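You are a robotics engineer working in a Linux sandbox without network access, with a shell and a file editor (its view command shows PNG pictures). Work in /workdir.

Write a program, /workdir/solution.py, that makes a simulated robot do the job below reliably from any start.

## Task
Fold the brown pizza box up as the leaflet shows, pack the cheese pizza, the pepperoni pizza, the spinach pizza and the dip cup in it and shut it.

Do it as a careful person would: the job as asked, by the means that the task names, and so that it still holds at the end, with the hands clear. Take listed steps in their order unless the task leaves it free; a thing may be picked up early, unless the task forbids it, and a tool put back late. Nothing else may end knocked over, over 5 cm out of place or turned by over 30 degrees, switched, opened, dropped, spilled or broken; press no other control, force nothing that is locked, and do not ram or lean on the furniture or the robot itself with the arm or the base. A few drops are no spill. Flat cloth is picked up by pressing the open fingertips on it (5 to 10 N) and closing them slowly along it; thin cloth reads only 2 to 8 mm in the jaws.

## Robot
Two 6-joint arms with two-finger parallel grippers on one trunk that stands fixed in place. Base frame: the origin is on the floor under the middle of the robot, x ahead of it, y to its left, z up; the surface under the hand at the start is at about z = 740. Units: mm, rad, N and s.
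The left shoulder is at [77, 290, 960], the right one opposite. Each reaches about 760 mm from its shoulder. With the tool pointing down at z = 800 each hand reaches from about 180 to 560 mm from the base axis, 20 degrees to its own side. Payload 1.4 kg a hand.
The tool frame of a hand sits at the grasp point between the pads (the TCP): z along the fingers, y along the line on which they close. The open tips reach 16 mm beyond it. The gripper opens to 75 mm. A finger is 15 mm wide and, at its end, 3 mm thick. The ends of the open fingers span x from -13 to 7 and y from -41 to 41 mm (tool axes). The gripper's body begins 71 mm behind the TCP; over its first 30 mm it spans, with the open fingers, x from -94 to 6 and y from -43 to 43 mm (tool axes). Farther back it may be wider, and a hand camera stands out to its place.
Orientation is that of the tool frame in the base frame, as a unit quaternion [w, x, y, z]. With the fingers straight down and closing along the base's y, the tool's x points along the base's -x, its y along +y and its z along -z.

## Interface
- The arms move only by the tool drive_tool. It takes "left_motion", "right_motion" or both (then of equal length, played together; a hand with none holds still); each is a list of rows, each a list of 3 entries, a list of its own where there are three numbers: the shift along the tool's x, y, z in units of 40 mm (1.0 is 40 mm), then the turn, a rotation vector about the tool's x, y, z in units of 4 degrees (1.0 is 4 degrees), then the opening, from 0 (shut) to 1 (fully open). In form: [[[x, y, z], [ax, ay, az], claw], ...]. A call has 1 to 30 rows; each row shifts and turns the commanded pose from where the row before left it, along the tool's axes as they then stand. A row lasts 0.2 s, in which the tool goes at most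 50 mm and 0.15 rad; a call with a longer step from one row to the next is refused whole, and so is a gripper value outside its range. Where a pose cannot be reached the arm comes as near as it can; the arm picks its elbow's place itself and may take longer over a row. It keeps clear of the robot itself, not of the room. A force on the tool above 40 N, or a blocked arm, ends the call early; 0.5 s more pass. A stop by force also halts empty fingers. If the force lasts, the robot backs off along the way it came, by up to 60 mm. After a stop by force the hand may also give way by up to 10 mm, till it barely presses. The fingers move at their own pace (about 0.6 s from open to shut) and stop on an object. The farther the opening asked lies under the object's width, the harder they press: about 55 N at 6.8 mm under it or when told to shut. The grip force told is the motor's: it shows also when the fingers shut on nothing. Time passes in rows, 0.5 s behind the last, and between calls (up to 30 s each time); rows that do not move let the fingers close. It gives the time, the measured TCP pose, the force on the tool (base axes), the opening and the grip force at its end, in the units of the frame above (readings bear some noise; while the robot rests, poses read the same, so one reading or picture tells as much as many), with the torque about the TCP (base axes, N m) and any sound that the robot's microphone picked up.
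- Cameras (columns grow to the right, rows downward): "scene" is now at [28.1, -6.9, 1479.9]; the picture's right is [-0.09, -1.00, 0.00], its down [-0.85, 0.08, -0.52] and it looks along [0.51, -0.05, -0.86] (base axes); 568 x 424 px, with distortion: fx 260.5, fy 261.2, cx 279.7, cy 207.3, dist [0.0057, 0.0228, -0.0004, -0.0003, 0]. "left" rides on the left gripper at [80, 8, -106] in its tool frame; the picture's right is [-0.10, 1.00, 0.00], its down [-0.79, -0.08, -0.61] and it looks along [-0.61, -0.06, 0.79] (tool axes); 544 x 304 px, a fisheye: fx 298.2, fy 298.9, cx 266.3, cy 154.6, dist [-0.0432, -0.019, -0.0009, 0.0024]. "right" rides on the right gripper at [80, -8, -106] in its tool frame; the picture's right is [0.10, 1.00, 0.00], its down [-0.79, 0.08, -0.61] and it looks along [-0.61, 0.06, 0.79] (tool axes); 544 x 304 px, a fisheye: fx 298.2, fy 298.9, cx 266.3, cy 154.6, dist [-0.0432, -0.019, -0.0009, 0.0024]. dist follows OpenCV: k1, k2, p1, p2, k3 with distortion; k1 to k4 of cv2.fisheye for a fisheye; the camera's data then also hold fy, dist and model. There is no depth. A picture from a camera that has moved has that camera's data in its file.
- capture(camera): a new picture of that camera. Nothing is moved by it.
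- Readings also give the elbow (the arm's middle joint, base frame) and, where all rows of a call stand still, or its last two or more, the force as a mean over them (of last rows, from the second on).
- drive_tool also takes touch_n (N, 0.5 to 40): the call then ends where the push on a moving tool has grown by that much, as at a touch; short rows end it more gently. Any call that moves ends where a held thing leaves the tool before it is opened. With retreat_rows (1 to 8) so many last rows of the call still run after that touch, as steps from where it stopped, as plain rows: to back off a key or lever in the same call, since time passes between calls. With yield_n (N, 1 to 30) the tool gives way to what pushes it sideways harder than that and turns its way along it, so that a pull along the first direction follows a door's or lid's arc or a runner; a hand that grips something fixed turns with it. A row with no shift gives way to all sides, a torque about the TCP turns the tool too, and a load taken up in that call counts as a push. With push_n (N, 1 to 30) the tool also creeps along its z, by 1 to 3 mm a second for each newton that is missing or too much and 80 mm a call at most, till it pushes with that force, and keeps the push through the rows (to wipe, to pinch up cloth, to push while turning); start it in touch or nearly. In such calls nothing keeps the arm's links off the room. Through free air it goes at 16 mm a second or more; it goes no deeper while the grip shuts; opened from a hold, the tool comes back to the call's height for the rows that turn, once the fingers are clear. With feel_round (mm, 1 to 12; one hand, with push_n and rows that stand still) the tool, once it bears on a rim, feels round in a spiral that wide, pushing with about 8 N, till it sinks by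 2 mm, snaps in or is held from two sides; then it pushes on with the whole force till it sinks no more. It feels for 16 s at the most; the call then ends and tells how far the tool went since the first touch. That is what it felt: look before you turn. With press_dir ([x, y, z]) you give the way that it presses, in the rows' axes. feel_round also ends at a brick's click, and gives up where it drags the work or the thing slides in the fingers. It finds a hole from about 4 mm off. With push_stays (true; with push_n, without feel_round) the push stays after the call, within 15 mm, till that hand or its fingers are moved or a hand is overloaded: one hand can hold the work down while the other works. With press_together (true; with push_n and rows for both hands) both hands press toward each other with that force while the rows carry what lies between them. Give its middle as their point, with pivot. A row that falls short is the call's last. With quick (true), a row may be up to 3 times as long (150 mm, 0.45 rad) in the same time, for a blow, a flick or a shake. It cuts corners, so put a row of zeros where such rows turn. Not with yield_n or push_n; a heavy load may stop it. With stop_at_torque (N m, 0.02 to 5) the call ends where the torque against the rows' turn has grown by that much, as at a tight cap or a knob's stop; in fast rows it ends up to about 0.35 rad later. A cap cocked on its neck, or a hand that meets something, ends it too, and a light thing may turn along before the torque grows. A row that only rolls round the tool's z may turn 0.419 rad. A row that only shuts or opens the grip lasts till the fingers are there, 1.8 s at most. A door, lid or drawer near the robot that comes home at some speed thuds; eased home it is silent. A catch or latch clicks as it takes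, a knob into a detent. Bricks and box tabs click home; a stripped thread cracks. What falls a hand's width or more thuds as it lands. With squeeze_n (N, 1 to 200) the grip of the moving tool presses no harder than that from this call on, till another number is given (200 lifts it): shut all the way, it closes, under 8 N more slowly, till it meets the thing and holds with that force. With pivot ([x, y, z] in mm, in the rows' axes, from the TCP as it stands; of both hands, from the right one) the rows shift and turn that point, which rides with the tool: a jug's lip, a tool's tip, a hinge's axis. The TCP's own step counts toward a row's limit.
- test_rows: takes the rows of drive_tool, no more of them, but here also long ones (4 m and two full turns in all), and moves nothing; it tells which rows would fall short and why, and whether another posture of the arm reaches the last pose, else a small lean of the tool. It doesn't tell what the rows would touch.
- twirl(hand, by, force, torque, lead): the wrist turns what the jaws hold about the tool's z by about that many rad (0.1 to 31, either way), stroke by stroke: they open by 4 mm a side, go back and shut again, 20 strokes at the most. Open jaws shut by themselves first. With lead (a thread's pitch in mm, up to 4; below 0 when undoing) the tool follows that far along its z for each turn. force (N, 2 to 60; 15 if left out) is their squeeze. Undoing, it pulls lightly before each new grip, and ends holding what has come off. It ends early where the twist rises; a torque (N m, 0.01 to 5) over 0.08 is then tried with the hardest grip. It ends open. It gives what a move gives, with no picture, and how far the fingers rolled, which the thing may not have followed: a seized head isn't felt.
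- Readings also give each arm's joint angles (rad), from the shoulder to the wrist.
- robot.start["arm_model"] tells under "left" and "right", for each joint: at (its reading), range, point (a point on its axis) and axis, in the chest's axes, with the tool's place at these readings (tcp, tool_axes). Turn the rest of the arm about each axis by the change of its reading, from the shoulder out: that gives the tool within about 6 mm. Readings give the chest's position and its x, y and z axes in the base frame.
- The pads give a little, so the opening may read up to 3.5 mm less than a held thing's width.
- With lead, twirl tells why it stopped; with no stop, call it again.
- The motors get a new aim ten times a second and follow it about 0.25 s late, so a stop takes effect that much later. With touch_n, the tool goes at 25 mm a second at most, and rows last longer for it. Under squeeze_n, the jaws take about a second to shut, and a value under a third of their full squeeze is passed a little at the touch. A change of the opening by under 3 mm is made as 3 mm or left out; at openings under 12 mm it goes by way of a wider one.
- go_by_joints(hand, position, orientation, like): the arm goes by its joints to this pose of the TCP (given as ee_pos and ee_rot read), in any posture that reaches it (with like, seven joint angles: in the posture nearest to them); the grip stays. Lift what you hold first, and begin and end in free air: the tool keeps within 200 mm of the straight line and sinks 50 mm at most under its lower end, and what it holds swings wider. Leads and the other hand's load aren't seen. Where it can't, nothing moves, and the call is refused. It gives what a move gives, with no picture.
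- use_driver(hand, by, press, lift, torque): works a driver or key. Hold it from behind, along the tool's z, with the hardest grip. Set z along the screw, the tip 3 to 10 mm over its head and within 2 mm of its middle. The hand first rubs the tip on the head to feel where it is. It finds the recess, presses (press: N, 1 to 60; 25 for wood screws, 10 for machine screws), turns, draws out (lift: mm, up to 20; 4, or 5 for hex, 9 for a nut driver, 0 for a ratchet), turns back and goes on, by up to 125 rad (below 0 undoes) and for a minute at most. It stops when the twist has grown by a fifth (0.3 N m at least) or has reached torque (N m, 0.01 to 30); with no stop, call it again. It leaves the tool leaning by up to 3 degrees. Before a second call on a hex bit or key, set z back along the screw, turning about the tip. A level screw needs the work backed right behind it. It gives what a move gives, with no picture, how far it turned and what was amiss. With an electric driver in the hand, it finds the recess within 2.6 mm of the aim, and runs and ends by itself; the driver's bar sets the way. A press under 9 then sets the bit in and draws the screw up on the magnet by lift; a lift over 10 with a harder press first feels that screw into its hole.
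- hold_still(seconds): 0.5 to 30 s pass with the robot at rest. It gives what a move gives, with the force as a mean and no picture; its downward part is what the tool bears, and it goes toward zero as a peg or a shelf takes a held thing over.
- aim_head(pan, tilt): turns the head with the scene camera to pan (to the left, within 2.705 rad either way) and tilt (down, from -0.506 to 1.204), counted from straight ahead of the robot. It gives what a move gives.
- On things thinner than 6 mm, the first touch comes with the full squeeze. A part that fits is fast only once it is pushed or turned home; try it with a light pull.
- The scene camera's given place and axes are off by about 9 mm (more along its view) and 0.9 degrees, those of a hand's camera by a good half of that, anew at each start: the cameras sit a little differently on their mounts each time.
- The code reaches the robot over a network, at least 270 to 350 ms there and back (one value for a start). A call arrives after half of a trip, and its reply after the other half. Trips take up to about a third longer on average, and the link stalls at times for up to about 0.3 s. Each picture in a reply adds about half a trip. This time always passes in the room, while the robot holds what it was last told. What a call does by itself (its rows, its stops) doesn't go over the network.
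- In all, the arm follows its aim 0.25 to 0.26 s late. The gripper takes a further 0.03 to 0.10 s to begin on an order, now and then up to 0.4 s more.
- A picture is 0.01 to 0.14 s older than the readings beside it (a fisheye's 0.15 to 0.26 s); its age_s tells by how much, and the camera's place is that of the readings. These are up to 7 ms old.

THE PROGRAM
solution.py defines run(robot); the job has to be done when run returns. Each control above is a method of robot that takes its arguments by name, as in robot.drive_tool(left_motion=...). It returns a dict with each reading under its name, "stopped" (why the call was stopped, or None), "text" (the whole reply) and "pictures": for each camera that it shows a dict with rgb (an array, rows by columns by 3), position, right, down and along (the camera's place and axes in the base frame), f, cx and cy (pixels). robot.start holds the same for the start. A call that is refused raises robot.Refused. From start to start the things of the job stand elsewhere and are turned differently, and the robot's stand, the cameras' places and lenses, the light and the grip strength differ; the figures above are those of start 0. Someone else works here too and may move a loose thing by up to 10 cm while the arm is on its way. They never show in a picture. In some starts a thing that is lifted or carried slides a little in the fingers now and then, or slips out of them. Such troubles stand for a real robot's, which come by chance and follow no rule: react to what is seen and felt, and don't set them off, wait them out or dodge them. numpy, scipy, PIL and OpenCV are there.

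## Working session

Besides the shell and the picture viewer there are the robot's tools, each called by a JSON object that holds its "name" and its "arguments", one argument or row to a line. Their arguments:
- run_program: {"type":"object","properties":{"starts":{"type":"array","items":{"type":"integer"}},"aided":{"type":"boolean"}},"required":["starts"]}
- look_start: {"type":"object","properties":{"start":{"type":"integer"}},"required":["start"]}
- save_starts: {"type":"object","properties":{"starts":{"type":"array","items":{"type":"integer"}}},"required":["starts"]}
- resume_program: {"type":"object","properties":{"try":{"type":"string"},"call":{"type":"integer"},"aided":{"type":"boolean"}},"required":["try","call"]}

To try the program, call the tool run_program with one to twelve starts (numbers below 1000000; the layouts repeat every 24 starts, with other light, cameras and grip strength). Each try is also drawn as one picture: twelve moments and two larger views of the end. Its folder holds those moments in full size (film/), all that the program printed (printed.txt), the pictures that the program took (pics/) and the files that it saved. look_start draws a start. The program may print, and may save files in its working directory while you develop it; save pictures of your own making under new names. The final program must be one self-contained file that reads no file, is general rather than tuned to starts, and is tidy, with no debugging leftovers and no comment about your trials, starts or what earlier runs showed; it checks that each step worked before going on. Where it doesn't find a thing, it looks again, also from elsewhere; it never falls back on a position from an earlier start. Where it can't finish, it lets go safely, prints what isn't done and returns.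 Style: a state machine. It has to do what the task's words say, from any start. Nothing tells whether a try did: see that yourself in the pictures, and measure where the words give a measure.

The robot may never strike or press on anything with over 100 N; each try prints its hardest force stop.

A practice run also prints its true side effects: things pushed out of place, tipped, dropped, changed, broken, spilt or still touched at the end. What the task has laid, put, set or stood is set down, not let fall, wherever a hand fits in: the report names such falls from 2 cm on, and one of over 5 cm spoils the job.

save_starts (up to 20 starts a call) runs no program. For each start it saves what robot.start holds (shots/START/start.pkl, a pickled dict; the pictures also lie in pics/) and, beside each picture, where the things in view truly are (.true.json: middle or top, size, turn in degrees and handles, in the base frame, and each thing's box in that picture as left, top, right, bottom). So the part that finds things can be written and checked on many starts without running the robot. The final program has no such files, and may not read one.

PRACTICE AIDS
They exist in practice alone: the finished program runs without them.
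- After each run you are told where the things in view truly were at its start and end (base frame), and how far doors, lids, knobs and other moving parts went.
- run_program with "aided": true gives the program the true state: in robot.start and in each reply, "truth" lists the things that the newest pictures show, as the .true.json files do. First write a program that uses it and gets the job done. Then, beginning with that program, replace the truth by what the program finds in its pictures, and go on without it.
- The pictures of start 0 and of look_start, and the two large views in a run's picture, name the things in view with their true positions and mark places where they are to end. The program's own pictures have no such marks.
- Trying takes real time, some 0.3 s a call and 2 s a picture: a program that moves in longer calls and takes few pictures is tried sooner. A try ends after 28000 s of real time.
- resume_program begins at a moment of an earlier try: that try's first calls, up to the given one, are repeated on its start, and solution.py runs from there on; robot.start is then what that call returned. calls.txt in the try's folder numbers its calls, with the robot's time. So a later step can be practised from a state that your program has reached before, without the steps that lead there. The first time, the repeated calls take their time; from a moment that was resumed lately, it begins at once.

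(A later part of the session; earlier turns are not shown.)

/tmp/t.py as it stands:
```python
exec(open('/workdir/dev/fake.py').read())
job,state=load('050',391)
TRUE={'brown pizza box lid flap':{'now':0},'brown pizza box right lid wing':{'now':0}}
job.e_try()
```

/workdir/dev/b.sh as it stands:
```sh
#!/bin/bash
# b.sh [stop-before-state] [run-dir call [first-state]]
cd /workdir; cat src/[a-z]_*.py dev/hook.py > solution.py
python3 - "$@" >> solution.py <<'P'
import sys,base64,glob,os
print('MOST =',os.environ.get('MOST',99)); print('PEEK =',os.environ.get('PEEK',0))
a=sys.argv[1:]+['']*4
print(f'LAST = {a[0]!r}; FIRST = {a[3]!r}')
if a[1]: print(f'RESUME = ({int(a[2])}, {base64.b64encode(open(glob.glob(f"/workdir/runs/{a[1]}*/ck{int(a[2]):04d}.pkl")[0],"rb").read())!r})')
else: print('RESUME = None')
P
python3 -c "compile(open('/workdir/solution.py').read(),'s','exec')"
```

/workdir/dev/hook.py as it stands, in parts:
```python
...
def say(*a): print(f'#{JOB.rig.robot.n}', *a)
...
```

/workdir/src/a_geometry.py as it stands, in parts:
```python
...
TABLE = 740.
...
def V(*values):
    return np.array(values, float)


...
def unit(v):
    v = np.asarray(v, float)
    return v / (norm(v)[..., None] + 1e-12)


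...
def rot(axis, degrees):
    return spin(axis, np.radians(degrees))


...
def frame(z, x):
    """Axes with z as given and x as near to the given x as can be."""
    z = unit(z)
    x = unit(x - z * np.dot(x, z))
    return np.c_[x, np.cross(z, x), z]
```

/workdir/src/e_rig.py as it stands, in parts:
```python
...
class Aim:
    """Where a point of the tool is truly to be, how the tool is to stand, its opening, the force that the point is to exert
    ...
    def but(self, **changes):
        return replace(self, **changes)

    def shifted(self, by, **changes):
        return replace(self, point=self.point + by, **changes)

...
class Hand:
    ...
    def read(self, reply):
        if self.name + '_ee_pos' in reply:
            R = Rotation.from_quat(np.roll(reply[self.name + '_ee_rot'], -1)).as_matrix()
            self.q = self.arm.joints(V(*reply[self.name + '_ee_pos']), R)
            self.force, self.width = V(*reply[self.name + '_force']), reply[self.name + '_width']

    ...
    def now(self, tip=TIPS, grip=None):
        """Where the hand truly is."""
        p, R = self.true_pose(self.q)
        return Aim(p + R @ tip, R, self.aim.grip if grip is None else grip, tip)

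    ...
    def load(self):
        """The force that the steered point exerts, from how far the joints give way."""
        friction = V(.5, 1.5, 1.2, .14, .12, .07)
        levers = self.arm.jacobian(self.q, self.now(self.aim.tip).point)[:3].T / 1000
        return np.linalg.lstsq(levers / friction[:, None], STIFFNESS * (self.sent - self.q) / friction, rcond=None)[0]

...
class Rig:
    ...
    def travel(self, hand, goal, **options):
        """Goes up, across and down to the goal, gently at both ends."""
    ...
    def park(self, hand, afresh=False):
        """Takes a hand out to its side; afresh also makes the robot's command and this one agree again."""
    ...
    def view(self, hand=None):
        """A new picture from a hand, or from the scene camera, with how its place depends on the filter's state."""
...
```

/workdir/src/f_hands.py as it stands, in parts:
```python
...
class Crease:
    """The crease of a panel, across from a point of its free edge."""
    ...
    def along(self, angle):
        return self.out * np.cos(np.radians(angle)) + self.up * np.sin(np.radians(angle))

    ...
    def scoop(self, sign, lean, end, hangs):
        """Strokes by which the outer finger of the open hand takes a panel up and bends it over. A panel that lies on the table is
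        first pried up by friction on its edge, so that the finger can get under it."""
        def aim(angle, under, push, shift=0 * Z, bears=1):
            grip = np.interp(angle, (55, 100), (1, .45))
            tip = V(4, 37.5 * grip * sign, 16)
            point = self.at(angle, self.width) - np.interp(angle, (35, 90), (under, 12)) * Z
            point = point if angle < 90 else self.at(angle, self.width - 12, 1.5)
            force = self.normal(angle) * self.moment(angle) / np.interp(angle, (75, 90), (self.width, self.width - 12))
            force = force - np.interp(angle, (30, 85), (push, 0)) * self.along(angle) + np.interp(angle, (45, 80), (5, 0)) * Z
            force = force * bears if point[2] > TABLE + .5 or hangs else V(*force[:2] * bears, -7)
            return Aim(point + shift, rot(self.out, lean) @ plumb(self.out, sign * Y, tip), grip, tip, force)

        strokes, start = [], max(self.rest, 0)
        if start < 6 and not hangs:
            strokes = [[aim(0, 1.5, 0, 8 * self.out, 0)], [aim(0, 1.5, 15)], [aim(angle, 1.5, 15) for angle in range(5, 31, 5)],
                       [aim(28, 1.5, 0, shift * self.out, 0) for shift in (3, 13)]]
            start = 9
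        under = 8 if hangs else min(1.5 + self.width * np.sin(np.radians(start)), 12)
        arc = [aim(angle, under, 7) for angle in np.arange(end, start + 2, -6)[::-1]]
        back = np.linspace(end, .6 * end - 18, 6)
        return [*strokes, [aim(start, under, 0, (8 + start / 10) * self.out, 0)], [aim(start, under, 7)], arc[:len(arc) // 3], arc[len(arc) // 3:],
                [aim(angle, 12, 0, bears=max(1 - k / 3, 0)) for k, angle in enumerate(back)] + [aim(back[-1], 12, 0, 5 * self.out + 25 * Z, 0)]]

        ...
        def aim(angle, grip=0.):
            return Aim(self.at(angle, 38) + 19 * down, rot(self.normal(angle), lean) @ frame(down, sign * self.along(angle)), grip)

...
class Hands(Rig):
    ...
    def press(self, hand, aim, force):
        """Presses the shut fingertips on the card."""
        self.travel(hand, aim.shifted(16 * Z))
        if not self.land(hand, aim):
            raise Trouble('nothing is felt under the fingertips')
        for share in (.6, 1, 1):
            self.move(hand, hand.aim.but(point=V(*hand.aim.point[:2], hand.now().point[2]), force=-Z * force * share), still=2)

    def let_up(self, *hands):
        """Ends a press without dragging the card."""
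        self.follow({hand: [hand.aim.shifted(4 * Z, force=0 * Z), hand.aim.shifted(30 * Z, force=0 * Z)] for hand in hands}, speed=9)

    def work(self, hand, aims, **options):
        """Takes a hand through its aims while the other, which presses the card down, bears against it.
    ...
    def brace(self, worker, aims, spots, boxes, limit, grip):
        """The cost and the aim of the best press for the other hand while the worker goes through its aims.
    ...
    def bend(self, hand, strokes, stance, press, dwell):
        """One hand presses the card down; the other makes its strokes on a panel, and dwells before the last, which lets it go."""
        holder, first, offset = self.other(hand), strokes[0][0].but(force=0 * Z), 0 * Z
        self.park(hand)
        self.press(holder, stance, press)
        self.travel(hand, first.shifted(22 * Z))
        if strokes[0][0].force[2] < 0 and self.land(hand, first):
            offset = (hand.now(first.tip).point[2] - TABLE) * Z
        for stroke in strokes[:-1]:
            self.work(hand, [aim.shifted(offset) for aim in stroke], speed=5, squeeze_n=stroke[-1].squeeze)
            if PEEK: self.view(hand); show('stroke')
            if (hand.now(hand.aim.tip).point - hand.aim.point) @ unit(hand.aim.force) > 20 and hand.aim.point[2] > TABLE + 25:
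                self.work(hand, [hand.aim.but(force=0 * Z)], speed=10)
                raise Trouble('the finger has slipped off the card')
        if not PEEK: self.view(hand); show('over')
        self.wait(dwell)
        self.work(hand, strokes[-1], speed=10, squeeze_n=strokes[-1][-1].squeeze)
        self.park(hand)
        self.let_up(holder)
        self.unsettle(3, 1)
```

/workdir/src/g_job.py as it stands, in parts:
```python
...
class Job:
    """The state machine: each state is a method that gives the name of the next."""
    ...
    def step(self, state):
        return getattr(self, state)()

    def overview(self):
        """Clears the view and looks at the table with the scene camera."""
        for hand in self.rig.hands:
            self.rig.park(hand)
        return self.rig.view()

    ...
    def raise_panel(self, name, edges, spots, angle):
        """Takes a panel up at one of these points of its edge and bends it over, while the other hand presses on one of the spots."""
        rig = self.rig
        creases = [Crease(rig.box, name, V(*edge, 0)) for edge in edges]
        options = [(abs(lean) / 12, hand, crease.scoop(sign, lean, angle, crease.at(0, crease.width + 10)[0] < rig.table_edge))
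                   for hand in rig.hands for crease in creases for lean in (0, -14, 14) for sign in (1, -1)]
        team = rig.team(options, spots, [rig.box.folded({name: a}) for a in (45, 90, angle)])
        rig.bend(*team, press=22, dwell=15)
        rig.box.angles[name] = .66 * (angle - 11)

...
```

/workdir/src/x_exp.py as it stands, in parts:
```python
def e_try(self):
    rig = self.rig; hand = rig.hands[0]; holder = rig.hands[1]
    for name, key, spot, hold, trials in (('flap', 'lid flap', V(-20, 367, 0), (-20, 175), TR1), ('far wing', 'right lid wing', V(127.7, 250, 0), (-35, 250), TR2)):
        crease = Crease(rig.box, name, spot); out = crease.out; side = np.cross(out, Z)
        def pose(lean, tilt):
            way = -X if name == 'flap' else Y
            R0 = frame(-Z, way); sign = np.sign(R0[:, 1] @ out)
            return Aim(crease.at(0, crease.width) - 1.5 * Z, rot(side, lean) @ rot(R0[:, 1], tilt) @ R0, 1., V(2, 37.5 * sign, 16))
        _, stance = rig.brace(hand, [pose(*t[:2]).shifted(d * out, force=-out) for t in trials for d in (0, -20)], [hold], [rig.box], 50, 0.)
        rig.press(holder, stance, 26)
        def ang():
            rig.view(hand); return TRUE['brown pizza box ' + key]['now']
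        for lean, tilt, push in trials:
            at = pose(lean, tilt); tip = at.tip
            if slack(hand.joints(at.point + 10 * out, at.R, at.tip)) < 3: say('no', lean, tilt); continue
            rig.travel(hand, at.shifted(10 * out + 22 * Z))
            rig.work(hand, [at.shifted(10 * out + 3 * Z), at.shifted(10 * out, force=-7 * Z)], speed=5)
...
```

```bash
cd /workdir; sed -i 's/pose(\*t\[:2\]).shifted(d \* out, force=-out) for t in trials for d in (0, -20)/pose(*t[:2]).shifted(d * Z, force=-out * t[2] * 1.2) for t in trials for d in (0, 27)/; s/(-35, 250), TR2/(-45, 250), TR2/' src/x_exp.py; python3 /tmp/t.py | cut -c1-60; dev/b.sh "" 050 391 e_try
```

```text
flap -10 8 6 [-0.13, -0.17, -0.98] z0 0.0 0,0,18.0 | 0,0,21.
flap -10 8 8 [-0.13, -0.17, -0.98] z0 0.0 0,0,18.0 | 0,0,21.
flap -10 8 10 [-0.13, -0.17, -0.98] z0 0.0 0,0,18.0 | 0,0,21
flap -10 8 13 [-0.13, -0.17, -0.98] z0 0.0 0,0,18.0 | 0,0,21
flap -10 8 16 [-0.13, -0.17, -0.98] z0 0.0 0,0,18.0 | 0,0,21
far wing -10 8 6 [-0.17, 0.13, -0.98] z0 0.0 0,0,18.0 | 0,0,
far wing -10 -14 6 [-0.17, -0.25, -0.95] z0 0.0 0,0,18.0 | 0
far wing -10 8 9 [-0.17, 0.13, -0.98] z0 0.0 0,0,18.0 | 0,0,
far wing -10 -14 9 [-0.17, -0.25, -0.95] z0 0.0 0,0,18.0 | 0
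far wing -10 8 12 [-0.17, 0.13, -0.98] z0 0.0 0,0,18.0 | 0,0
far wing -10 -14 15 [-0.17, -0.25, -0.95] z0 0.0 0,0,18.0 | 
far wing -10 8 15 [-0.17, 0.13, -0.98] z0 0.0 0,0,18.0 | 0,0
far wing -10 8 20 [-0.17, 0.13, -0.98] z0 0.0 0,0,18.0 | 0,0
```

{"name": "resume_program", "arguments": {
  "try": "050_start4",
  "call": 391,
  "aided": true
}}

```text
start 4: the program ran to its end; ended at 1318 s after 156 calls; force stops 0; side effects: none; picture: runs/056_start4/film.png
truly, at the start (base frame, mm): brown pizza box middle [466.0, -72.0, 741.0], turned 5.0 degrees; cheese pizza middle [469.0, 381.0, 760.0], turned -53.0 degrees; brown pizza box inside top [466.0, -70.0, 743.0], turned 5.0 degrees; pepperoni pizza middle [594.0, -483.0, 760.0], turned 113.0 degrees; spinach pizza middle [548.0, 441.0, 760.0], turned 27.0 degrees; dip cup middle [498.0, -454.0, 762.0], turned 73.0 degrees; brown pizza box left front ear middle [362.0, -204.0, 741.0], turned to -0.0 degrees (shut 90.0, open 0.0); brown pizza box left side middle [351.0, -82.0, 741.0], turned to 0.0 degrees (shut 90.0, open 0.0); brown pizza box front wall middle [477.0, -192.0, 741.0], turned to -0.0 degrees (shut 90.0, open 0.0); brown pizza box wall top middle [479.0, -219.0, 741.0], turned to -0.0 degrees (shut 90.0, open 0.0); brown pizza box inner wall middle [482.0, -246.0, 741.0], turned to 0.0 degrees (shut 90.0, open 0.0); brown pizza box left back ear middle [340.0, 37.0, 741.0], turned to 0.0 degrees (shut 90.0, open 0.0); brown pizza box right front ear middle [592.0, -183.0, 741.0], turned to -0.0 degrees (shut 90.0, open 0.0); brown pizza box back wall middle [454.0, 49.0, 741.0], turned to -0.0 degrees (shut 90.0, open 0.0); brown pizza box right side middle [581.0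, -61.0, 741.0], turned to 0.0 degrees (shut 90.0, open 0.0); brown pizza box lid flap middle [433.0, 274.0, 741.0], turned to 0.0 degrees (shut 90.0, open 0.0)
truly, at the end (base frame, mm): brown pizza box middle [400.0, -89.0, 742.0], turned 1.0 degrees; cheese pizza middle [469.0, 381.0, 760.0], turned -53.0 degrees; brown pizza box inside top [400.0, -87.0, 743.0], turned 1.0 degrees; pepperoni pizza middle [594.0, -483.0, 760.0], turned 113.0 degrees; spinach pizza middle [548.0, 441.0, 760.0], turned 27.0 degrees; dip cup middle [498.0, -454.0, 762.0], turned 73.0 degrees; serving board middle [508.0, 411.0, 746.0], turned -53.0 degrees; serving board middle [546.0, -468.0, 746.0], turned 73.0 degrees; brown pizza box lid flap middle [393.0, 258.0, 745.0], turned to 10.9 degrees (shut 90.0, open 0.0); brown pizza box wall top middle [402.0, -183.0, 790.0], turned to 82.1 degrees (shut 90.0, open 0.0); brown pizza box front wall middle [402.0, -186.0, 766.0], turned to 89.5 degrees (shut 90.0, open 0.0); brown pizza box inner wall middle [402.0, -179.0, 767.0], turned to 97.0 degrees (shut 90.0, open 0.0); brown pizza box left lid wing middle [290.0, 148.0, 742.0], turned to 0.2 degrees (shut 90.0, open 0.0)
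truly, parts that move: brown pizza box left front ear turns from 90 (shut) to 0 (open) degrees: -0 at the start, -0 to 89.6 on the way, 89.6 at the end; brown pizza box left side turns from 90 (shut) to 0 (open) degrees: 0 at the start, 0 to 89.5 on the way, 89.4 at the end; brown pizza box front wall turns from 90 (shut) to 0 (open) degrees: -0 at the start, -0 to 89.5 on the way, 89.5 at the end; brown pizza box wall top turns from 90 (shut) to 0 (open) degrees: -0 at the start, -0 to 82.1 on the way, 82.1 at the end; brown pizza box inner wall turns from 90 (shut) to 0 (open) degrees: 0 at the start, 0 to 97 on the way, 97 at the end; brown pizza box left back ear turns from 90 (shut) to 0 (open) degrees: 0 at the start, 0 to 89.5 on the way, 89.4 at the end; brown pizza box right front ear turns from 90 (shut) to 0 (open) degrees: -0 at the start, -0 to 89.6 on the way, 89.6 at the end; brown pizza box back wall turns from 90 (shut) to 0 (open) degrees: -0 at the start, -0 to -0 on the way, -0 at the end
#406 flap -10 8 6 [-0.13, -0.17, -0.98] z0 -0.3 1,3,6.6 | -9,2,10.8 | -14,2,12.9 rest 0.0
#416 flap -10 8 8 [-0.13, -0.17, -0.98] z0 -0.4 0,1,7.4 | 0,1,9.6 | -17,1,13.7 rest 0.0
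#426 flap -10 8 10 [-0.13, -0.17, -0.98] z0 -0.3 -1,3,6.8 | -0,3,9.6 | -16,2,13.4 rest 0.0
#437 flap -10 8 13 [-0.13, -0.17, -0.98] z0 -0.4 -1,3,6.8 | -1,3,9.5 | -2,3,11.7 | -27,1,17.5 rest 0.1
#451 flap -10 8 16 [-0.13, -0.17, -0.98] z0 -0.1 -4,3,16.5 | -5,3,19.2 | -6,3,22.5 | -33,-1,27.4 rest 10.9
#468 far wing -10 8 6 [-0.17, 0.13, -0.98] z0 -0.6 -0,3,4.5 | -0,4,5.6 | -17,-2,11.5 rest 0.8
#478 far wing -10 -14 6 [-0.17, -0.25, -0.95] z0 -0.7 -0,0,4.1 | -1,-0,7.2 | -24,-3,10.7 rest 0.8
#488 far wing -10 8 9 [-0.17, 0.13, -0.98] z0 -0.2 -1,3,2.8 | -1,4,5.8 | -21,-3,10.9 rest 0.5
#498 far wing -10 -14 9 [-0.17, -0.25, -0.95] z0 -0.8 -1,1,3.8 | -1,1,6.0 | -28,-4,11.0 rest 0.4
#509 far wing -10 8 12 [-0.17, 0.13, -0.98] z0 -0.0 -2,5,3.8 | -2,5,5.1 | -2,4,8.1 | -42,-8,17.0 rest 0.0
#521 far wing -10 -14 15 [-0.17, -0.25, -0.95] z0 -0.7 -2,2,5.1 | -2,2,7.5 | -3,2,9.8 | -51,-7,17.6 rest 0.1
#533 far wing -10 8 15 [-0.17, 0.13, -0.98] z0 -0.3 -2,5,4.4 | -2,5,7.0 | -2,5,9.5 | -33,-3,17.3 rest 0.0
#542 far wing -10 8 20 [-0.17, 0.13, -0.98] z0 -0.3 -3,6,1.5 | -57,-9,14.0 rest 0.0
#547 == next None t=1318.0
```

```bash
cd /workdir; grep -E "^#(44[0-9]|450|52[6-9]|53[0-9]|54[01]) " runs/056_start4/detail.txt | cut -c1-150
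```

```text
#441 e_try l aim [-20.1 376.9   0. ] off [ 2.9 -2.4 -0.1] f [ 0.  0. -7.] load [-0.3  0.8 -8.3] F [ 5.  -0.2  5.9] w 74.5 
#441 e_try r aim [-20.1 175.1  -0.4] off [-6.  -4.3 -2.6] f [  0.   0. -26.] load [  1.1   0.4 -26.4] F [-1.9 -2.6 25.5] w 0.0 
#442 e_try l aim [-20.1 366.9  -0.1] off [ 3.5 -1.6  0. ] f [  0. -16.  -7.] load [ -0.9 -15.2 -10.9] F [-3.6 14.8  1.1] w 75.0 
#442 e_try r aim [-20.1 175.1  -0.4] off [-5.2  2.7  1.5] f [ -0.    9.6 -26. ] load [  3.1  10.7 -31.2] F [-0.9 -7.8 28. ] w 0.0 
#443 e_try l aim [-20.1 366.9   8.9] off [ 3.1 -2.1 -2. ] f [  0. -16.   0.] load [ -0.1 -15.   -0. ] F [ 1.  13.8 -4.9] w 75.0 
#443 e_try r aim [-20.1 175.1  -0.4] off [-5.3  2.8  1.3] f [ -0.    9.6 -26. ] load [  2.6  10.2 -30.4] F [-0.9 -7.6 28.7] w 0.0 
#444 e_try l aim [-20.1 366.9  11.9] off [ 3.1 -2.2 -2.5] f [  0. -16.   0.] load [ -0.1 -14.9   0.9] F [ 0.6 11.4 -5.4] w 75.0 
#444 e_try r aim [-20.1 175.1  -0.4] off [-5.3  2.9  1.3] f [ -0.    9.6 -26. ] load [  2.6  10.2 -30.4] F [-1.7 -7.4 28.8] w 0.0 
#445 e_try l aim [-20.1 366.9  14.9] off [ 3.  -2.7 -2.8] f [  0. -16.   0.] load [  0.2 -14.8   1.1] F [ 0.7 10.6 -5. ] w 75.0 
#445 e_try r aim [-20.1 175.1  -0.4] off [-5.3  2.9  1.3] f [ -0.    9.6 -26. ] load [  2.6  10.2 -30.4] F [-1.5 -8.2 28.2] w 0.0 
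#446 e_try l aim [-20.1 366.9  17.9] off [ 2.9 -3.9 -1.5] f [  0. -16.   0.] load [ -0.3 -14.2  -1.2] F [ 2.2  8.9 -2.7] w 75.0 
#446 e_try r aim [-20.1 175.1  -0.4] off [-5.3  2.9  1.3] f [ -0.    9.6 -26. ] load [  2.6  10.2 -30.4] F [-1.5 -7.8 28.9] w 0.0 
#447 e_try l aim [-20.1 366.9  20.9] off [ 2.9 -5.  -1.8] f [  0. -16.   0.] load [  0.1 -13.9  -0.2] F [ 0.4 10.2 -3. ] w 75.0 
#447 e_try r aim [-20.1 175.1  -0.4] off [-5.3  2.9  1.3] f [ -0.    9.6 -26. ] load [  2.6  10.2 -30.3] F [-1.  -7.9 29.1] w 0.0 
#448 e_try l aim [-20.1 366.9  23.9] off [ 2.9 -6.4 -1.5] f [  0. -16.   0.] load [ -0.1 -13.3  -0.2] F [ 1.7  9.9 -2.8] w 75.0 
#448 e_try r aim [-20.1 175.1  -0.4] off [-5.3  2.9  1.3] f [ -0.    9.6 -26. ] load [  2.6  10.2 -30.3] F [-2.1 -9.3 28.9] w 0.0 
#449 e_try l aim [-20.1 366.9  26.9] off [ -1.1 -33.1   0.4] f [  0. -16.   0.] load [ 1.4 -2.5  3.5] F [ 0.5  0.9 -3. ] w 74.5 
#449 e_try r aim [-20.1 175.1  -0.4] off [-5.3  3.   1.3] f [ -0.    9.6 -26. ] load [  2.6  10.1 -30.2] F [-2.3 -7.5 28.5] w 0.0 
#450 e_try l aim [-20.1 378.9  32.9] off [ 1.5 -2.6 -1.2] f [0. 0. 0.] load [0.6 0.9 1.7] F [-0.6 -0.5 -2.3] w 74.5 
#450 e_try r aim [-20.1 175.1  -0.4] off [-6.9 -3.9 -3.1] f [  0.   0. -26.] load [  1.5   0.4 -25.9] F [-3.2 -3.3 26.6] w 0.0 
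#526 e_try l aim [127.7 250.   -0.3] off [-2.6 -5.  -1.4] f [-15.  -0.  -7.] load [-12.5   2.   -9.2] F [4.2 0.3 7.3] w 75.0 
#526 e_try r aim [-45.  250.    1.9] off [ 1.1 -3.1  0.2] f [  9.   0. -26.] load [  9.    1.1 -26.1] F [-10.1   1.3  23.6] w 0.0 
#527 e_try l aim [127.7 250.    8.7] off [-2.1 -5.4 -6.2] f [-15.  -0.   0.] load [-13.2   1.2   2. ] F [14.1 -3.4 -3. ] w 75.0 
#527 e_try r aim [-45.  250.    1.9] off [ 1.4 -2.7  0.9] f [  9.   0. -26.] load [  8.7   1.  -25.7] F [-11.3  -0.1  24.8] w 0.0 
#528 e_try l aim [127.7 250.   11.7] off [-1.9 -5.3 -7.6] f [-15.  -0.   0.] load [-13.6   1.    2.9] F [12.9 -2.7 -3.9] w 75.0 
#528 e_try r aim [-45.  250.    1.9] off [ 1.5 -2.6  0.9] f [  9.   0. -26.] load [  8.4   0.8 -25.6] F [-11.   -0.1  24.4] w 0.0 
#529 e_try l aim [127.7 250.   14.7] off [-2.2 -5.4 -8. ] f [-15.  -0.   0.] load [-13.5   0.9   3.4] F [10.1 -1.4 -4.4] w 75.0 
#529 e_try r aim [-45.  250.    1.9] off [ 1.5 -2.6  0.9] f [  9.   0. -26.] load [  8.4   0.8 -25.6] F [-11.   -0.5  24.1] w 0.0 
#530 e_try l aim [127.7 250.   17.7] off [-2.4 -5.4 -8.5] f [-15.  -0.   0.] load [-13.6   0.9   3.8] F [13.  -3.5 -5.7] w 75.0 
#530 e_try r aim [-45.  250.    1.9] off [ 1.5 -2.6  0.9] f [  9.   0. -26.] load [  8.4   0.8 -25.6] F [-11.8   0.8  24.9] w 0.0 
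#531 e_try l aim [127.7 250.   20.7] off [-33.2   3.2  -3.7] f [-15.  -0.   0.] load [-5.3  0.9  0.5] F [ 4.2 -2.8 -1.6] w 74.5 
#531 e_try r aim [-45.  250.    1.9] off [ 1.6 -2.6  0.9] f [  9.   0. -26.] load [  8.3   0.8 -25.5] F [-11.3  -0.3  22.5] w 0.0 
#532 e_try l aim [139.7 250.   26.7] off [-0.6 -2.8  2.6] f [0. 0. 0.] load [ 2.1  0.8 -1.7] F [-7.5  3.4  1.3] w 74.5 
#532 e_try r aim [-45.  250.    1.9] off [-1.4 -2.8 -0.9] f [  0.   0. -26.] load [  1.8   1.1 -27.3] F [-4.2 -2.3 24.1] w 0.0 
#534 e_try l aim [115.7 250.    2.7] off [-2.8 -4.  -1.5] f [  0.   0. -10.] load [ 1.3  0.6 -7.9] F [-5.2  3.5  8.9] w 74.5 
#534 e_try r aim [-45.  250.    1.9] off [-1.4 -2.9 -1. ] f [  0.   0. -26.] load [  1.7   1.  -27.3] F [-4.4 -2.1 24.5] w 0.0 
#535 e_try l aim [115.7 250.   22.7] off [ 1.7 -4.1 -3.3] f [0. 0. 0.] load [0.3 0.2 2.7] F [ 2.  -1.  -3.2] w 74.5 
#535 e_try r aim [-45.  250.    1.9] off [-1.4 -2.9 -1. ] f [  0.   0. -26.] load [  1.7   1.  -27.3] F [-4.1 -1.6 25.3] w 0.0 
#537 e_try l aim [137.7 250.    0. ] off [-1.4 -3.5 -0.3] f [ 0.  0. -7.] load [ 1.7  0.9 -7.6] F [ 4.  -2.5  7.2] w 74.5 
#537 e_try r aim [-45.  250.    1.9] off [-1.3 -2.9 -1. ] f [  0.   0. -26.] load [  1.8   1.1 -27.3] F [-3.9 -2.2 23.8] w 0.0 
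#538 e_try l aim [127.7 250.   -0.3] off [-5.5 -5.  -2.9] f [-20.  -0.  -7.] load [-17.2   2.2  -8. ] F [15.9 -2.2  8.9] w 75.0 
#538 e_try r aim [-45.  250.    1.9] off [ 2.7 -2.   1.6] f [ 12.   0. -26.] load [ 10.9   1.  -25.2] F [-12.7  -0.5  24.4] w 0.0 
#539 e_try l aim [127.7 250.    8.7] off [-3.2 -6.  -7.5] f [-20.  -0.   0.] load [-17.9   1.3   3.2] F [15.6 -1.3 -3.5] w 75.0 
#539 e_try r aim [-45.  250.    1.9] off [ 2.7 -2.1  1.6] f [ 12.   0. -26.] load [ 10.9   1.  -25.1] F [-13.3   0.2  25.1] w 0.0 
#540 e_try l aim [127.7 250.   11.7] off [-56.7   8.9   2. ] f [-20.  -0.   0.] load [-4.1  0.6 -0.3] F [ 2.6 -1.8  1.2] w 74.5 
#540 e_try r aim [-45.  250.    1.9] off [ 4.4 -1.8  1.7] f [ 12.   0. -26.] load [  9.2   0.8 -23.6] F [-10.1  -0.   23.5] w 0.0 
#541 e_try l aim [139.7 250.   17.7] off [-1.3 -2.4  1.5] f [0. 0. 0.] load [ 1.7  0.6 -0.9] F [-6.7  3.6  0.4] w 74.5 
#541 e_try r aim [-45.  250.    1.9] off [ 0.1 -2.5 -0.9] f [  0.   0. -26.] load [  0.1   0.5 -26.1] F [-0.5  0.2 23.7] w 0.0 
```

```bash
cd /workdir; python3 - <<'E'
import glob,cv2,numpy as np
from PIL import Image
fs=sorted(glob.glob('runs/053_start4/pics/*left.png'))[:8]
fs2=sorted(glob.glob('runs/055_start4/pics/*left.png'))
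ims=[]
for f in fs:
    a=np.array(Image.open(f).convert('RGB'))[92:152,312:372].astype(np.float32)
    ims.append(cv2.resize((255*(a/255)**.6).astype(np.uint8),None,fx=5,fy=5,interpolation=cv2.INTER_CUBIC))
Image.fromarray(np.vstack([np.hstack(ims[:4]),np.hstack(ims[4:])])).save('/tmp/m.png')
E
```

```text
(no output)
```

View /tmp/m.png

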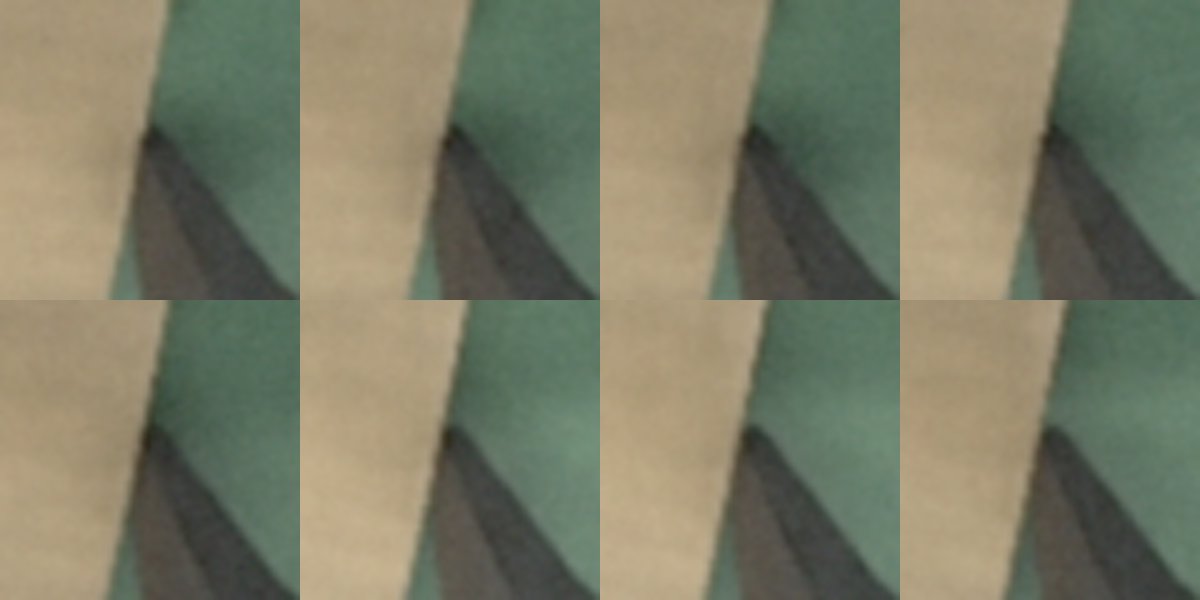

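```bash
cd /workdir; cat > src/x_exp.py <<'E'


def e_try(self):
    rig = self.rig; hand = rig.hands[0]; holder = rig.hands[1]
    name, key = 'far wing', 'right lid wing'
    crease = Crease(rig.box, name, V(127.7, 250, 0)); out = crease.out; side = np.cross(out, Z)
    def pose(lean, tilt):
        R0 = frame(-Z, Y); sign = np.sign(R0[:, 1] @ out)
        return Aim(crease.at(0, crease.width) - 1.5 * Z, rot(side, lean) @ rot(R0[:, 1], tilt) @ R0, 1., V(2, 37.5 * sign, 16))
    _, stance = rig.brace(hand, [pose(*t[:2]).shifted(d * Z, force=-out * t[2] * 1.1) for t in TR for d in (0, 27)], [(x, 250) for x in (-45, -55)], [rig.box], 50, 0.)
    rig.press(holder, stance, 30)
    def ang():
        rig.view(hand); return TRUE['brown pizza box ' + key]['now']
    for lean, tilt, push, double, most in TR:
        at = pose(lean, tilt); tip = at.tip
        rig.travel(hand, at.shifted(10 * out + 22 * Z))
        rig.work(hand, [at.shifted(10 * out + 3 * Z), at.shifted(10 * out, force=-7 * Z)], speed=5)
        z0 = hand.now(tip).point[2] - TABLE
        at = at.shifted(z0 * Z); a0 = 0
        if double:
            rig.work(hand, [at.but(force=-7 * Z - 10 * out)], speed=5)
            rig.work(hand, [at.shifted(11 * Z, force=-10 * out)], speed=5)
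            rig.work(hand, [at.shifted(6 * Z, force=-6 * out), at.shifted(4 * Z, force=-3 * out), at.shifted(4 * Z + 2 * out), at.shifted(4 * Z + 9 * out), at.shifted(9 * out, force=-7 * Z)], speed=2)
            a0 = ang()
        rig.work(hand, [at.but(force=-7 * Z - 5 * out), at.but(force=-4 * Z - push * out)], speed=5)
        res = []
        for up in range(9, most + 1, 3):
            rig.work(hand, [at.shifted(up * Z, force=-push * out)], speed=5, still=0)
            t = hand.now(tip).point - at.point
            res.append(f'{t @ out:.0f},{t @ side:.0f},{t[2]:.1f}')
            if t @ out < -16: break
        rig.work(hand, [hand.aim.shifted(12 * out + 6 * Z, force=0 * Z)], speed=10)
        a = ang()
        say(lean, tilt, push, f'a0 {a0} z0 {z0:.1f}', ' | '.join(res[-4:]), 'rest', a)
        if a > 3: break
        top = at.shifted(-12 * out + 3 * Z)
        rig.work(hand, [hand.aim.shifted(15 * Z), top.shifted(20 * Z), top.but(force=-10 * Z)], speed=8)
        rig.work(hand, [top.shifted(20 * Z)], speed=8)
    rig.park(hand); rig.let_up(holder); rig.park(holder)
Job.e_try = e_try
TR = ((-10, -14, 18, 0, 18), (-10, -14, 21, 0, 18), (-10, -14, 24, 0, 18), (-5, -14, 18, 0, 18), (-5, -14, 21, 0, 18), (-10, -14, 8, 1, 33), (-5, -14, 8, 1, 33), (-10, -14, 12, 1, 33), (-10, -14, 16, 1, 33), (-10, -14, 20, 1, 33))
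E
python3 /tmp/t.py | cut -c1-60; dev/b.sh "" 050 391 e_try
```

```text
-10 -14 18 a0 0 z0 0.0 0,0,9.0 | 0,0,12.0 | 0,0,15.0 | 0,0,1
-10 -14 21 a0 0 z0 0.0 0,0,9.0 | 0,0,12.0 | 0,0,15.0 | 0,0,1
-10 -14 24 a0 0 z0 0.0 0,0,9.0 | 0,0,12.0 | 0,0,15.0 | 0,0,1
-5 -14 18 a0 0 z0 0.0 0,0,9.0 | 0,0,12.0 | 0,0,15.0 | 0,0,18
-5 -14 21 a0 0 z0 0.0 0,0,9.0 | 0,0,12.0 | 0,0,15.0 | 0,0,18
-10 -14 8 a0 0 z0 0.0 0,0,24.0 | 0,0,27.0 | 0,0,30.0 | 0,0,3
-5 -14 8 a0 0 z0 0.0 0,0,24.0 | 0,0,27.0 | 0,0,30.0 | 0,0,33
-10 -14 12 a0 0 z0 0.0 0,0,24.0 | 0,0,27.0 | 0,0,30.0 | 0,0,
-10 -14 16 a0 0 z0 0.0 0,0,24.0 | 0,0,27.0 | 0,0,30.0 | 0,0,
-10 -14 20 a0 0 z0 0.0 0,0,24.0 | 0,0,27.0 | 0,0,30.0 | 0,0,
```

{"name": "resume_program", "arguments": {
  "try": "050_start4",
  "call": 391,
  "aided": true
}}

```text
start 4: the program ran to its end; ended at 1236 s after 110 calls; force stops 0; side effects: none; picture: runs/057_start4/film.png
truly, at the start (base frame, mm): brown pizza box middle [466.0, -72.0, 741.0], turned 5.0 degrees; cheese pizza middle [469.0, 381.0, 760.0], turned -53.0 degrees; brown pizza box inside top [466.0, -70.0, 743.0], turned 5.0 degrees; pepperoni pizza middle [594.0, -483.0, 760.0], turned 113.0 degrees; spinach pizza middle [548.0, 441.0, 760.0], turned 27.0 degrees; dip cup middle [498.0, -454.0, 762.0], turned 73.0 degrees; brown pizza box left front ear middle [362.0, -204.0, 741.0], turned to -0.0 degrees (shut 90.0, open 0.0); brown pizza box left side middle [351.0, -82.0, 741.0], turned to 0.0 degrees (shut 90.0, open 0.0); brown pizza box front wall middle [477.0, -192.0, 741.0], turned to -0.0 degrees (shut 90.0, open 0.0); brown pizza box wall top middle [479.0, -219.0, 741.0], turned to -0.0 degrees (shut 90.0, open 0.0); brown pizza box inner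 wall middle [482.0, -246.0, 741.0], turned to 0.0 degrees (shut 90.0, open 0.0); brown pizza box left back ear middle [340.0, 37.0, 741.0], turned to 0.0 degrees (shut 90.0, open 0.0); brown pizza box right front ear middle [592.0, -183.0, 741.0], turned to -0.0 degrees (shut 90.0, open 0.0); brown pizza box back wall middle [454.0, 49.0, 741.0], turned to -0.0 degrees (shut 90.0, open 0.0); brown pizza box right side middle [581.0, -61.0, 741.0], turned to 0.0 degrees (shut 90.0, open 0.0); brown pizza box lid flap middle [433.0, 274.0, 741.0], turned to 0.0 degrees (shut 90.0, open 0.0)
truly, at the end (base frame, mm): brown pizza box middle [396.0, -90.0, 742.0], turned 1.0 degrees; cheese pizza middle [469.0, 381.0, 760.0], turned -53.0 degrees; brown pizza box inside top [396.0, -88.0, 743.0], turned 1.0 degrees; pepperoni pizza middle [594.0, -483.0, 760.0], turned 113.0 degrees; spinach pizza middle [548.0, 441.0, 760.0], turned 27.0 degrees; dip cup middle [498.0, -454.0, 762.0], turned 73.0 degrees; serving board middle [508.0, 411.0, 746.0], turned -53.0 degrees; serving board middle [546.0, -468.0, 746.0], turned 73.0 degrees; brown pizza box lid flap middle [389.0, 257.0, 742.0], turned to 0.2 degrees (shut 90.0, open 0.0); brown pizza box wall top middle [398.0, -183.0, 790.0], turned to 82.1 degrees (shut 90.0, open 0.0); brown pizza box front wall middle [398.0, -187.0, 766.0], turned to 89.5 degrees (shut 90.0, open 0.0); brown pizza box inner wall middle [397.0, -179.0, 767.0], turned to 97.0 degrees (shut 90.0, open 0.0); brown pizza box left lid wing middle [285.0, 148.0, 742.0], turned to 1.0 degrees (shut 90.0, open 0.0)
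truly, parts that move: brown pizza box left front ear turns from 90 (shut) to 0 (open) degrees: -0 at the start, -0 to -0 on the way, -0 at the end; brown pizza box left side turns from 90 (shut) to 0 (open) degrees: 0 at the start, 0 to 89.5 on the way, 89.4 at the end; brown pizza box front wall turns from 90 (shut) to 0 (open) degrees: -0 at the start, -0 to 89.5 on the way, 89.5 at the end; brown pizza box wall top turns from 90 (shut) to 0 (open) degrees: -0 at the start, -0 to 82.1 on the way, 82.1 at the end; brown pizza box inner wall turns from 90 (shut) to 0 (open) degrees: 0 at the start, 0 to 97 on the way, 97 at the end; brown pizza box left back ear turns from 90 (shut) to 0 (open) degrees: 0 at the start, 0 to 89.5 on the way, 89.4 at the end; brown pizza box right front ear turns from 90 (shut) to 0 (open) degrees: -0 at the start, -0 to 89.6 on the way, 89.6 at the end; brown pizza box back wall turns from 90 (shut) to 0 (open) degrees: -0 at the start, -0.1 to -0 on the way, -0 at the end
#406 -10 -14 18 a0 0 z0 -0.6 -5,1,1.5 | -5,1,3.9 | -5,1,6.4 | -5,1,8.6 rest 0.2
#417 -10 -14 21 a0 0 z0 -0.8 -5,4,2.1 | -5,4,4.4 | -5,4,6.7 | -6,4,8.8 rest 0.4
#428 -10 -14 24 a0 0 z0 -0.9 -6,4,2.4 | -7,4,5.0 | -8,4,7.1 | -7,4,10.2 rest 0.2
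#439 -5 -14 18 a0 0 z0 -0.8 -4,3,3.2 | -4,3,5.7 | -5,3,7.8 | -5,3,10.0 rest 0.0
#450 -5 -14 21 a0 0 z0 -0.8 -5,4,3.3 | -5,4,5.4 | -6,4,8.2 | -6,3,10.5 rest 1.0
#464 -10 -14 8 a0 3.2 z0 -0.4 -2,2,4.9 | -2,2,7.0 | -29,-5,12.0 rest 2.8
#478 -5 -14 8 a0 2.9 z0 -0.6 -1,4,6.2 | -2,4,7.8 | -28,-4,9.8 rest 2.7
#498 -10 -14 12 a0 3.2 z0 -0.2 -4,4,18.7 | -5,3,21.4 | -5,3,23.7 | -6,3,26.9 rest 5.4
#501 == next None t=1235.4
```

```bash
cd /workdir; python3 - <<'E'
import glob,pickle
exec(open('dev/off.py').read())
for f in sorted(glob.glob('runs/057_start4/view*.pkl')):
    d=pickle.load(open(f,'rb')); print(f[-8:-4],d['pose'],{k:v for k,v in d['fresh'].items() if k in('far wing','near wing','lid','flap','back wall')})
E
grep -E "^#(45[1-9]|46[0-4]) .* l aim" runs/057_start4/detail.txt | cut -c1-150
```

```text
0406 [397. -89.   1.] {'flap': 0.1, 'near wing': 0.1, 'back wall': -0.1, 'lid': 0.1, 'far wing': 0.2}
0417 [397. -89.   1.] {'flap': 0.1, 'near wing': 0.2, 'back wall': -0.1, 'lid': 0.1, 'far wing': 0.4}
0428 [397. -89.   1.] {'flap': 0.2, 'near wing': 0.3, 'back wall': -0.1, 'lid': 0.1, 'far wing': 0.2}
0439 [397. -89.   1.] {'flap': 0.2, 'near wing': 0.3, 'back wall': -0.1, 'lid': 0.0, 'far wing': 0.0}
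0450 [398. -89.   1.] {'flap': 0.2, 'near wing': 0.3, 'back wall': -0.0, 'lid': 0.0, 'far wing': 1.0}
0458 [398. -89.   1.] {'flap': 0.2, 'near wing': 0.3, 'back wall': -0.0, 'lid': 0.0, 'far wing': 3.2}
0464 [398. -89.   1.] {'flap': 0.2, 'near wing': 0.3, 'back wall': -0.0, 'lid': 0.0, 'far wing': 2.8}
0472 [398. -89.   1.] {'flap': 0.2, 'near wing': 0.3, 'back wall': -0.0, 'lid': 0.0, 'far wing': 2.9}
0478 [398. -89.   1.] {'flap': 0.2, 'near wing': 0.3, 'back wall': -0.0, 'lid': 0.0, 'far wing': 2.7}
0486 [398. -89.   1.] {'flap': 0.2, 'near wing': 0.3, 'back wall': -0.0, 'lid': 0.0, 'far wing': 3.2}
0498 [396. -90.   1.] {'flap': 0.2, 'near wing': 1.0, 'back wall': -0.0, 'lid': 0.0, 'far wing': 5.4}
#451 e_try l aim [115.5 249.2   2.2] off [-9.5  0.5 -0.9] f [  0.   0. -10.] load [  2.3   0.3 -11.7] F [-1.3  0.2  6.6] w 74.5 
#452 e_try l aim [115.5 249.2  22.2] off [-0.5 -2.3 -0.9] f [0. 0. 0.] load [0.3 0.7 1.6] F [ 0.5  0.4 -3. ] w 74.5 
#454 e_try l aim [137.5 249.2   0. ] off [-4.   1.1 -0.4] f [ 0.  0. -7.] load [ 1.3 -0.2 -7.8] F [-7.8  2.3  3.1] w 74.5 
#455 e_try l aim [127.5 249.2  -0.4] off [-3.1 -1.4 -0.9] f [-10.   0.  -7.] load [-9.1  0.6 -6.4] F [10.7 -0.7  6.3] w 75.0 
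#456 e_try l aim [127.5 249.2  10.6] off [-2.4 -1.6 -4.1] f [-10.   0.   0.] load [-9.   0.5  5.1] F [12.1 -1.3 -4.3] w 75.0 
#457 e_try l aim [136.5 249.2  -0.4] off [-3.2 -0.2  0.3] f [ 0.  0. -7.] load [ 1.   0.2 -8.3] F [-1.3  0.2  1.9] w 74.5 
#459 e_try l aim [127.5 249.2  -0.4] off [-2.4 -2.  -0.4] f [-8.  0. -4.] load [-6.6  0.6 -4.4] F [ 6.1 -0.2  2.9] w 75.0 
#460 e_try l aim [127.5 249.2   8.6] off [-1.9 -2.1 -4.1] f [-8.  0.  0.] load [-7.4  0.7  5.5] F [ 5.8 -0.4 -5.5] w 75.0 
#461 e_try l aim [127.5 249.2  11.6] off [-1.7 -2.2 -5. ] f [-8.  0.  0.] load [-7.5  0.7  6.9] F [ 6.9 -0.3 -4.7] w 75.0 
#462 e_try l aim [127.5 249.2  14.6] off [-28.8   4.9  -3. ] f [-8.  0.  0.] load [-0.8 -0.3  1.2] F [ 1.1 -0.  -3.3] w 74.5 
#463 e_try l aim [139.5 249.2  20.6] off [ 0.3 -2.6  4.3] f [0. 0. 0.] load [ 2.2  0.4 -7.1] F [ 0.2 -1.2  0.4] w 74.5 
```

```bash
cd /workdir; rm src/x_exp.py; python3 - <<'E'
s=open('src/f_hands.py').read()
old=s[s.index("            strokes = [[aim(0, 1.5, 0, 8 * self.out, 0)], [aim(0, 1.5, 15)]"):s.index("            start = 9")]
new='''            strokes = [[aim(0, 1.5, 0, 8 * self.out, 0)], [aim(0, 1.5, 6), aim(0, 1.5, 20)],
                       [aim(angle, 1.5, 20) for angle in range(5, 36, 5)] + [aim(30, 1.5, 10), aim(20, 1.5, 4), aim(18, 1.5, 0, 10 * self.out, 0)]]
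'''
s=s.replace(old,new)
s=s.replace("np.interp(angle, (30, 85), (push, 0)) * self.along(angle)","np.interp(angle, (35, 70), (push, 0)) * self.along(angle)")
s=s.replace("arc = [aim(angle, under, 7) for angle","arc = [aim(angle, under, 10) for angle").replace("[aim(start, under, 7)], arc[:len(arc) // 3]","[aim(start, under, 10)], arc[:len(arc) // 3]")
s=s.replace("""            if (hand.now(hand.aim.tip).point - hand.aim.point) @ unit(hand.aim.force) > 20 and hand.aim.point[2] > TABLE + 25:""","""            if (hand.now(hand.aim.tip).point - hand.aim.point) @ unit(hand.aim.force * [1, 1, 0]) > 20:""")
open('src/f_hands.py','w').write(s)
s=open('src/g_job.py').read()
s=s.replace("rig.bend(*team, press=22, dwell=15)","rig.bend(*team, press=28, dwell=15)")
open('src/g_job.py','w').write(s)
E
cat > /tmp/t.py <<'E'
exec(open('/workdir/dev/fake.py').read())
job,state=load('050',391)
def insp(s,name): s.overview()
Job.inspect=insp
t=time.time()
while state!='lid': state=job.step(state); print(state,job.rig.robot.t,job.rig.robot.n,time.time()-t)
E
python3 /tmp/t.py;  MOST=5 PEEK=1 dev/b.sh lid 050 391
```

```text
team 3.0 left [135.7 215.    0. ] [-0.18, -0.26, -0.95] holder [-35. 250.   3.] [0.63, 0.17, -0.75]
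wings 75.05 22 6.665956735610962
team 3.2 right [-135.7  215.    -6.4] [0.18, 0.26, -0.95] holder [ 35. 230.   3.] [-0.17, -0.52, -0.84]
wings 138.85000000000002 39 15.836323976516724
flap 138.85000000000002 39 15.836350917816162
team 2.2 left [-30. 375.   0.] [0.26, -0.18, -0.95] holder [-40. 195.   3.] [0.17, 0.33, -0.93]
lid 210.44999999999996 60 19.361080646514893
```

{"name": "resume_program", "arguments": {
  "try": "050_start4",
  "call": 391,
  "aided": true
}}

```text
start 4: the program ran to its end; ended at 1096 s after 28 calls; force stops 0; side effects: pizza box lid is still touched; picture: runs/058_start4/film.png
truly, at the start (base frame, mm): brown pizza box middle [466.0, -72.0, 741.0], turned 5.0 degrees; cheese pizza middle [469.0, 381.0, 760.0], turned -53.0 degrees; brown pizza box inside top [466.0, -70.0, 743.0], turned 5.0 degrees; pepperoni pizza middle [594.0, -483.0, 760.0], turned 113.0 degrees; spinach pizza middle [548.0, 441.0, 760.0], turned 27.0 degrees; dip cup middle [498.0, -454.0, 762.0], turned 73.0 degrees; brown pizza box left front ear middle [362.0, -204.0, 741.0], turned to -0.0 degrees (shut 90.0, open 0.0); brown pizza box left side middle [351.0, -82.0, 741.0], turned to 0.0 degrees (shut 90.0, open 0.0); brown pizza box front wall middle [477.0, -192.0, 741.0], turned to -0.0 degrees (shut 90.0, open 0.0); brown pizza box wall top middle [479.0, -219.0, 741.0], turned to -0.0 degrees (shut 90.0, open 0.0); brown pizza box inner wall middle [482.0, -246.0, 741.0], turned to 0.0 degrees (shut 90.0, open 0.0); brown pizza box left back ear middle [340.0, 37.0, 741.0], turned to 0.0 degrees (shut 90.0, open 0.0); brown pizza box right front ear middle [592.0, -183.0, 741.0], turned to -0.0 degrees (shut 90.0,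 open 0.0); brown pizza box back wall middle [454.0, 49.0, 741.0], turned to -0.0 degrees (shut 90.0, open 0.0); brown pizza box right side middle [581.0, -61.0, 741.0], turned to 0.0 degrees (shut 90.0, open 0.0); brown pizza box lid flap middle [433.0, 274.0, 741.0], turned to 0.0 degrees (shut 90.0, open 0.0)
truly, at the end (base frame, mm): brown pizza box middle [398.0, -89.0, 742.0], turned 1.0 degrees; pepperoni pizza middle [594.0, -483.0, 760.0], turned 113.0 degrees; dip cup middle [498.0, -454.0, 762.0], turned 73.0 degrees; brown pizza box lid middle [392.0, 147.0, 741.0], turned to 0.0 degrees (shut 90.0, open 0.0); brown pizza box right lid wing middle [483.0, 153.0, 760.0], turned to 76.6 degrees (shut 90.0, open 0.0); brown pizza box left lid wing middle [286.0, 148.0, 742.0], turned to 0.1 degrees (shut 90.0, open 0.0); brown pizza box back wall middle [395.0, 32.0, 741.0], turned to -0.0 degrees (shut 90.0, open 0.0); brown pizza box lid flap middle [389.0, 258.0, 741.0], turned to 0.1 degrees (shut 90.0, open 0.0); brown pizza box right back ear middle [460.0, 8.0, 766.0], turned to 84.5 degrees (shut 90.0, open 0.0); brown pizza box left back ear middle [331.0, 3.0, 766.0], turned to 89.5 degrees (shut 90.0, open 0.0); brown pizza box right side middle [489.0, -87.0, 766.0], turned to 89.6 degrees (shut 90.0, open 0.0); brown pizza box left side middle [306.0, -91.0, 766.0], turned to 89.5 degrees (shut 90.0, open 0.0); serving board middle [508.0, 411.0, 746.0], turned -53.0 degrees; brown pizza box inner wall middle [400.0, -179.0, 767.0], turned to 97.0 degrees (shut 90.0, open 0.0); brown pizza box wall top middle [400.0, -182.0, 790.0], turned to 82.0 degrees (shut 90.0, open 0.0); leaflet middle [789.0, -20.0, 873.0], turned -77.0 degrees
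truly, parts that move: brown pizza box left front ear turns from 90 (shut) to 0 (open) degrees: -0 at the start, -0 to -0 on the way, -0 at the end; brown pizza box left side turns from 90 (shut) to 0 (open) degrees: 0 at the start, 0 to 89.5 on the way, 89.5 at the end; brown pizza box front wall turns from 90 (shut) to 0 (open) degrees: -0 at the start, -0 to 89.5 on the way, 89.5 at the end; brown pizza box wall top turns from 90 (shut) to 0 (open) degrees: -0 at the start, -0 to 82 on the way, 82 at the end; brown pizza box inner wall turns from 90 (shut) to 0 (open) degrees: 0 at the start, 0 to 97 on the way, 97 at the end; brown pizza box left back ear turns from 90 (shut) to 0 (open) degrees: 0 at the start, 0 to 89.5 on the way, 89.5 at the end; brown pizza box right front ear turns from 90 (shut) to 0 (open) degrees: -0 at the start, -0 to 89.6 on the way, 89.6 at the end; brown pizza box back wall turns from 90 (shut) to 0 (open) degrees: -0 at the start, -0 to -0 on the way, -0 at the end
#391 team 3.0 left [135.7 215.    0. ] [-0.18, -0.26, -0.95] holder [-35. 250.   3.] [0.63, 0.17, -0.75]
#406 stroke TRUE [398. -89.   1.] 0 {'near side': 90, 'near back ear': 90, 'far side': 90, 'far back ear': 84}
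#408 stroke TRUE [398. -89.   1.] 0 {}
#410 stroke TRUE [398. -89.   1.] 0 {'far wing': 3}
#412 stroke TRUE [398. -89.   1.] 0 {}
#414 stroke TRUE [398. -89.   1.] 0 {}
#416 stroke TRUE [398. -89.   1.] 0 {'far wing': 36}
#418 stroke TRUE [398. -89.   1.] 0 {'far wing': 77}
Traceback (most recent call last):
  File "solution.py", line 1244, in wings
    self.raise_panel(name, [(127.7 * sign, y) for y in (215, 240, 265, 290)], [(x * sign, y) for x in range(-35, 26, 15) for y in range(170, 311, 20)], 152)
    ~~~~~~~~~~~~~~~~^^^^^^^^^^^^^^^^^^^^^^^^^^^^^^^^^^^^^^^^^^^^^^^^^^^^^^^^^^^^^^^^^^^^^^^^^^^^^^^^^^^^^^^^^^^^^^^^^^^^^^^^^^^^^^^^^^^^^^^^^^^^^^^^^^^^^^^^
  File "solution.py", line 1162, in raise_panel
    rig.bend(*team, press=28, dwell=15)
    ~~~~~~~~^^^^^^^^^^^^^^^^^^^^^^^^^^^
  File "solution.py", line 1089, in bend
    raise Trouble('the finger has slipped off the card')
<run_path>.Trouble: the finger has slipped off the card
```

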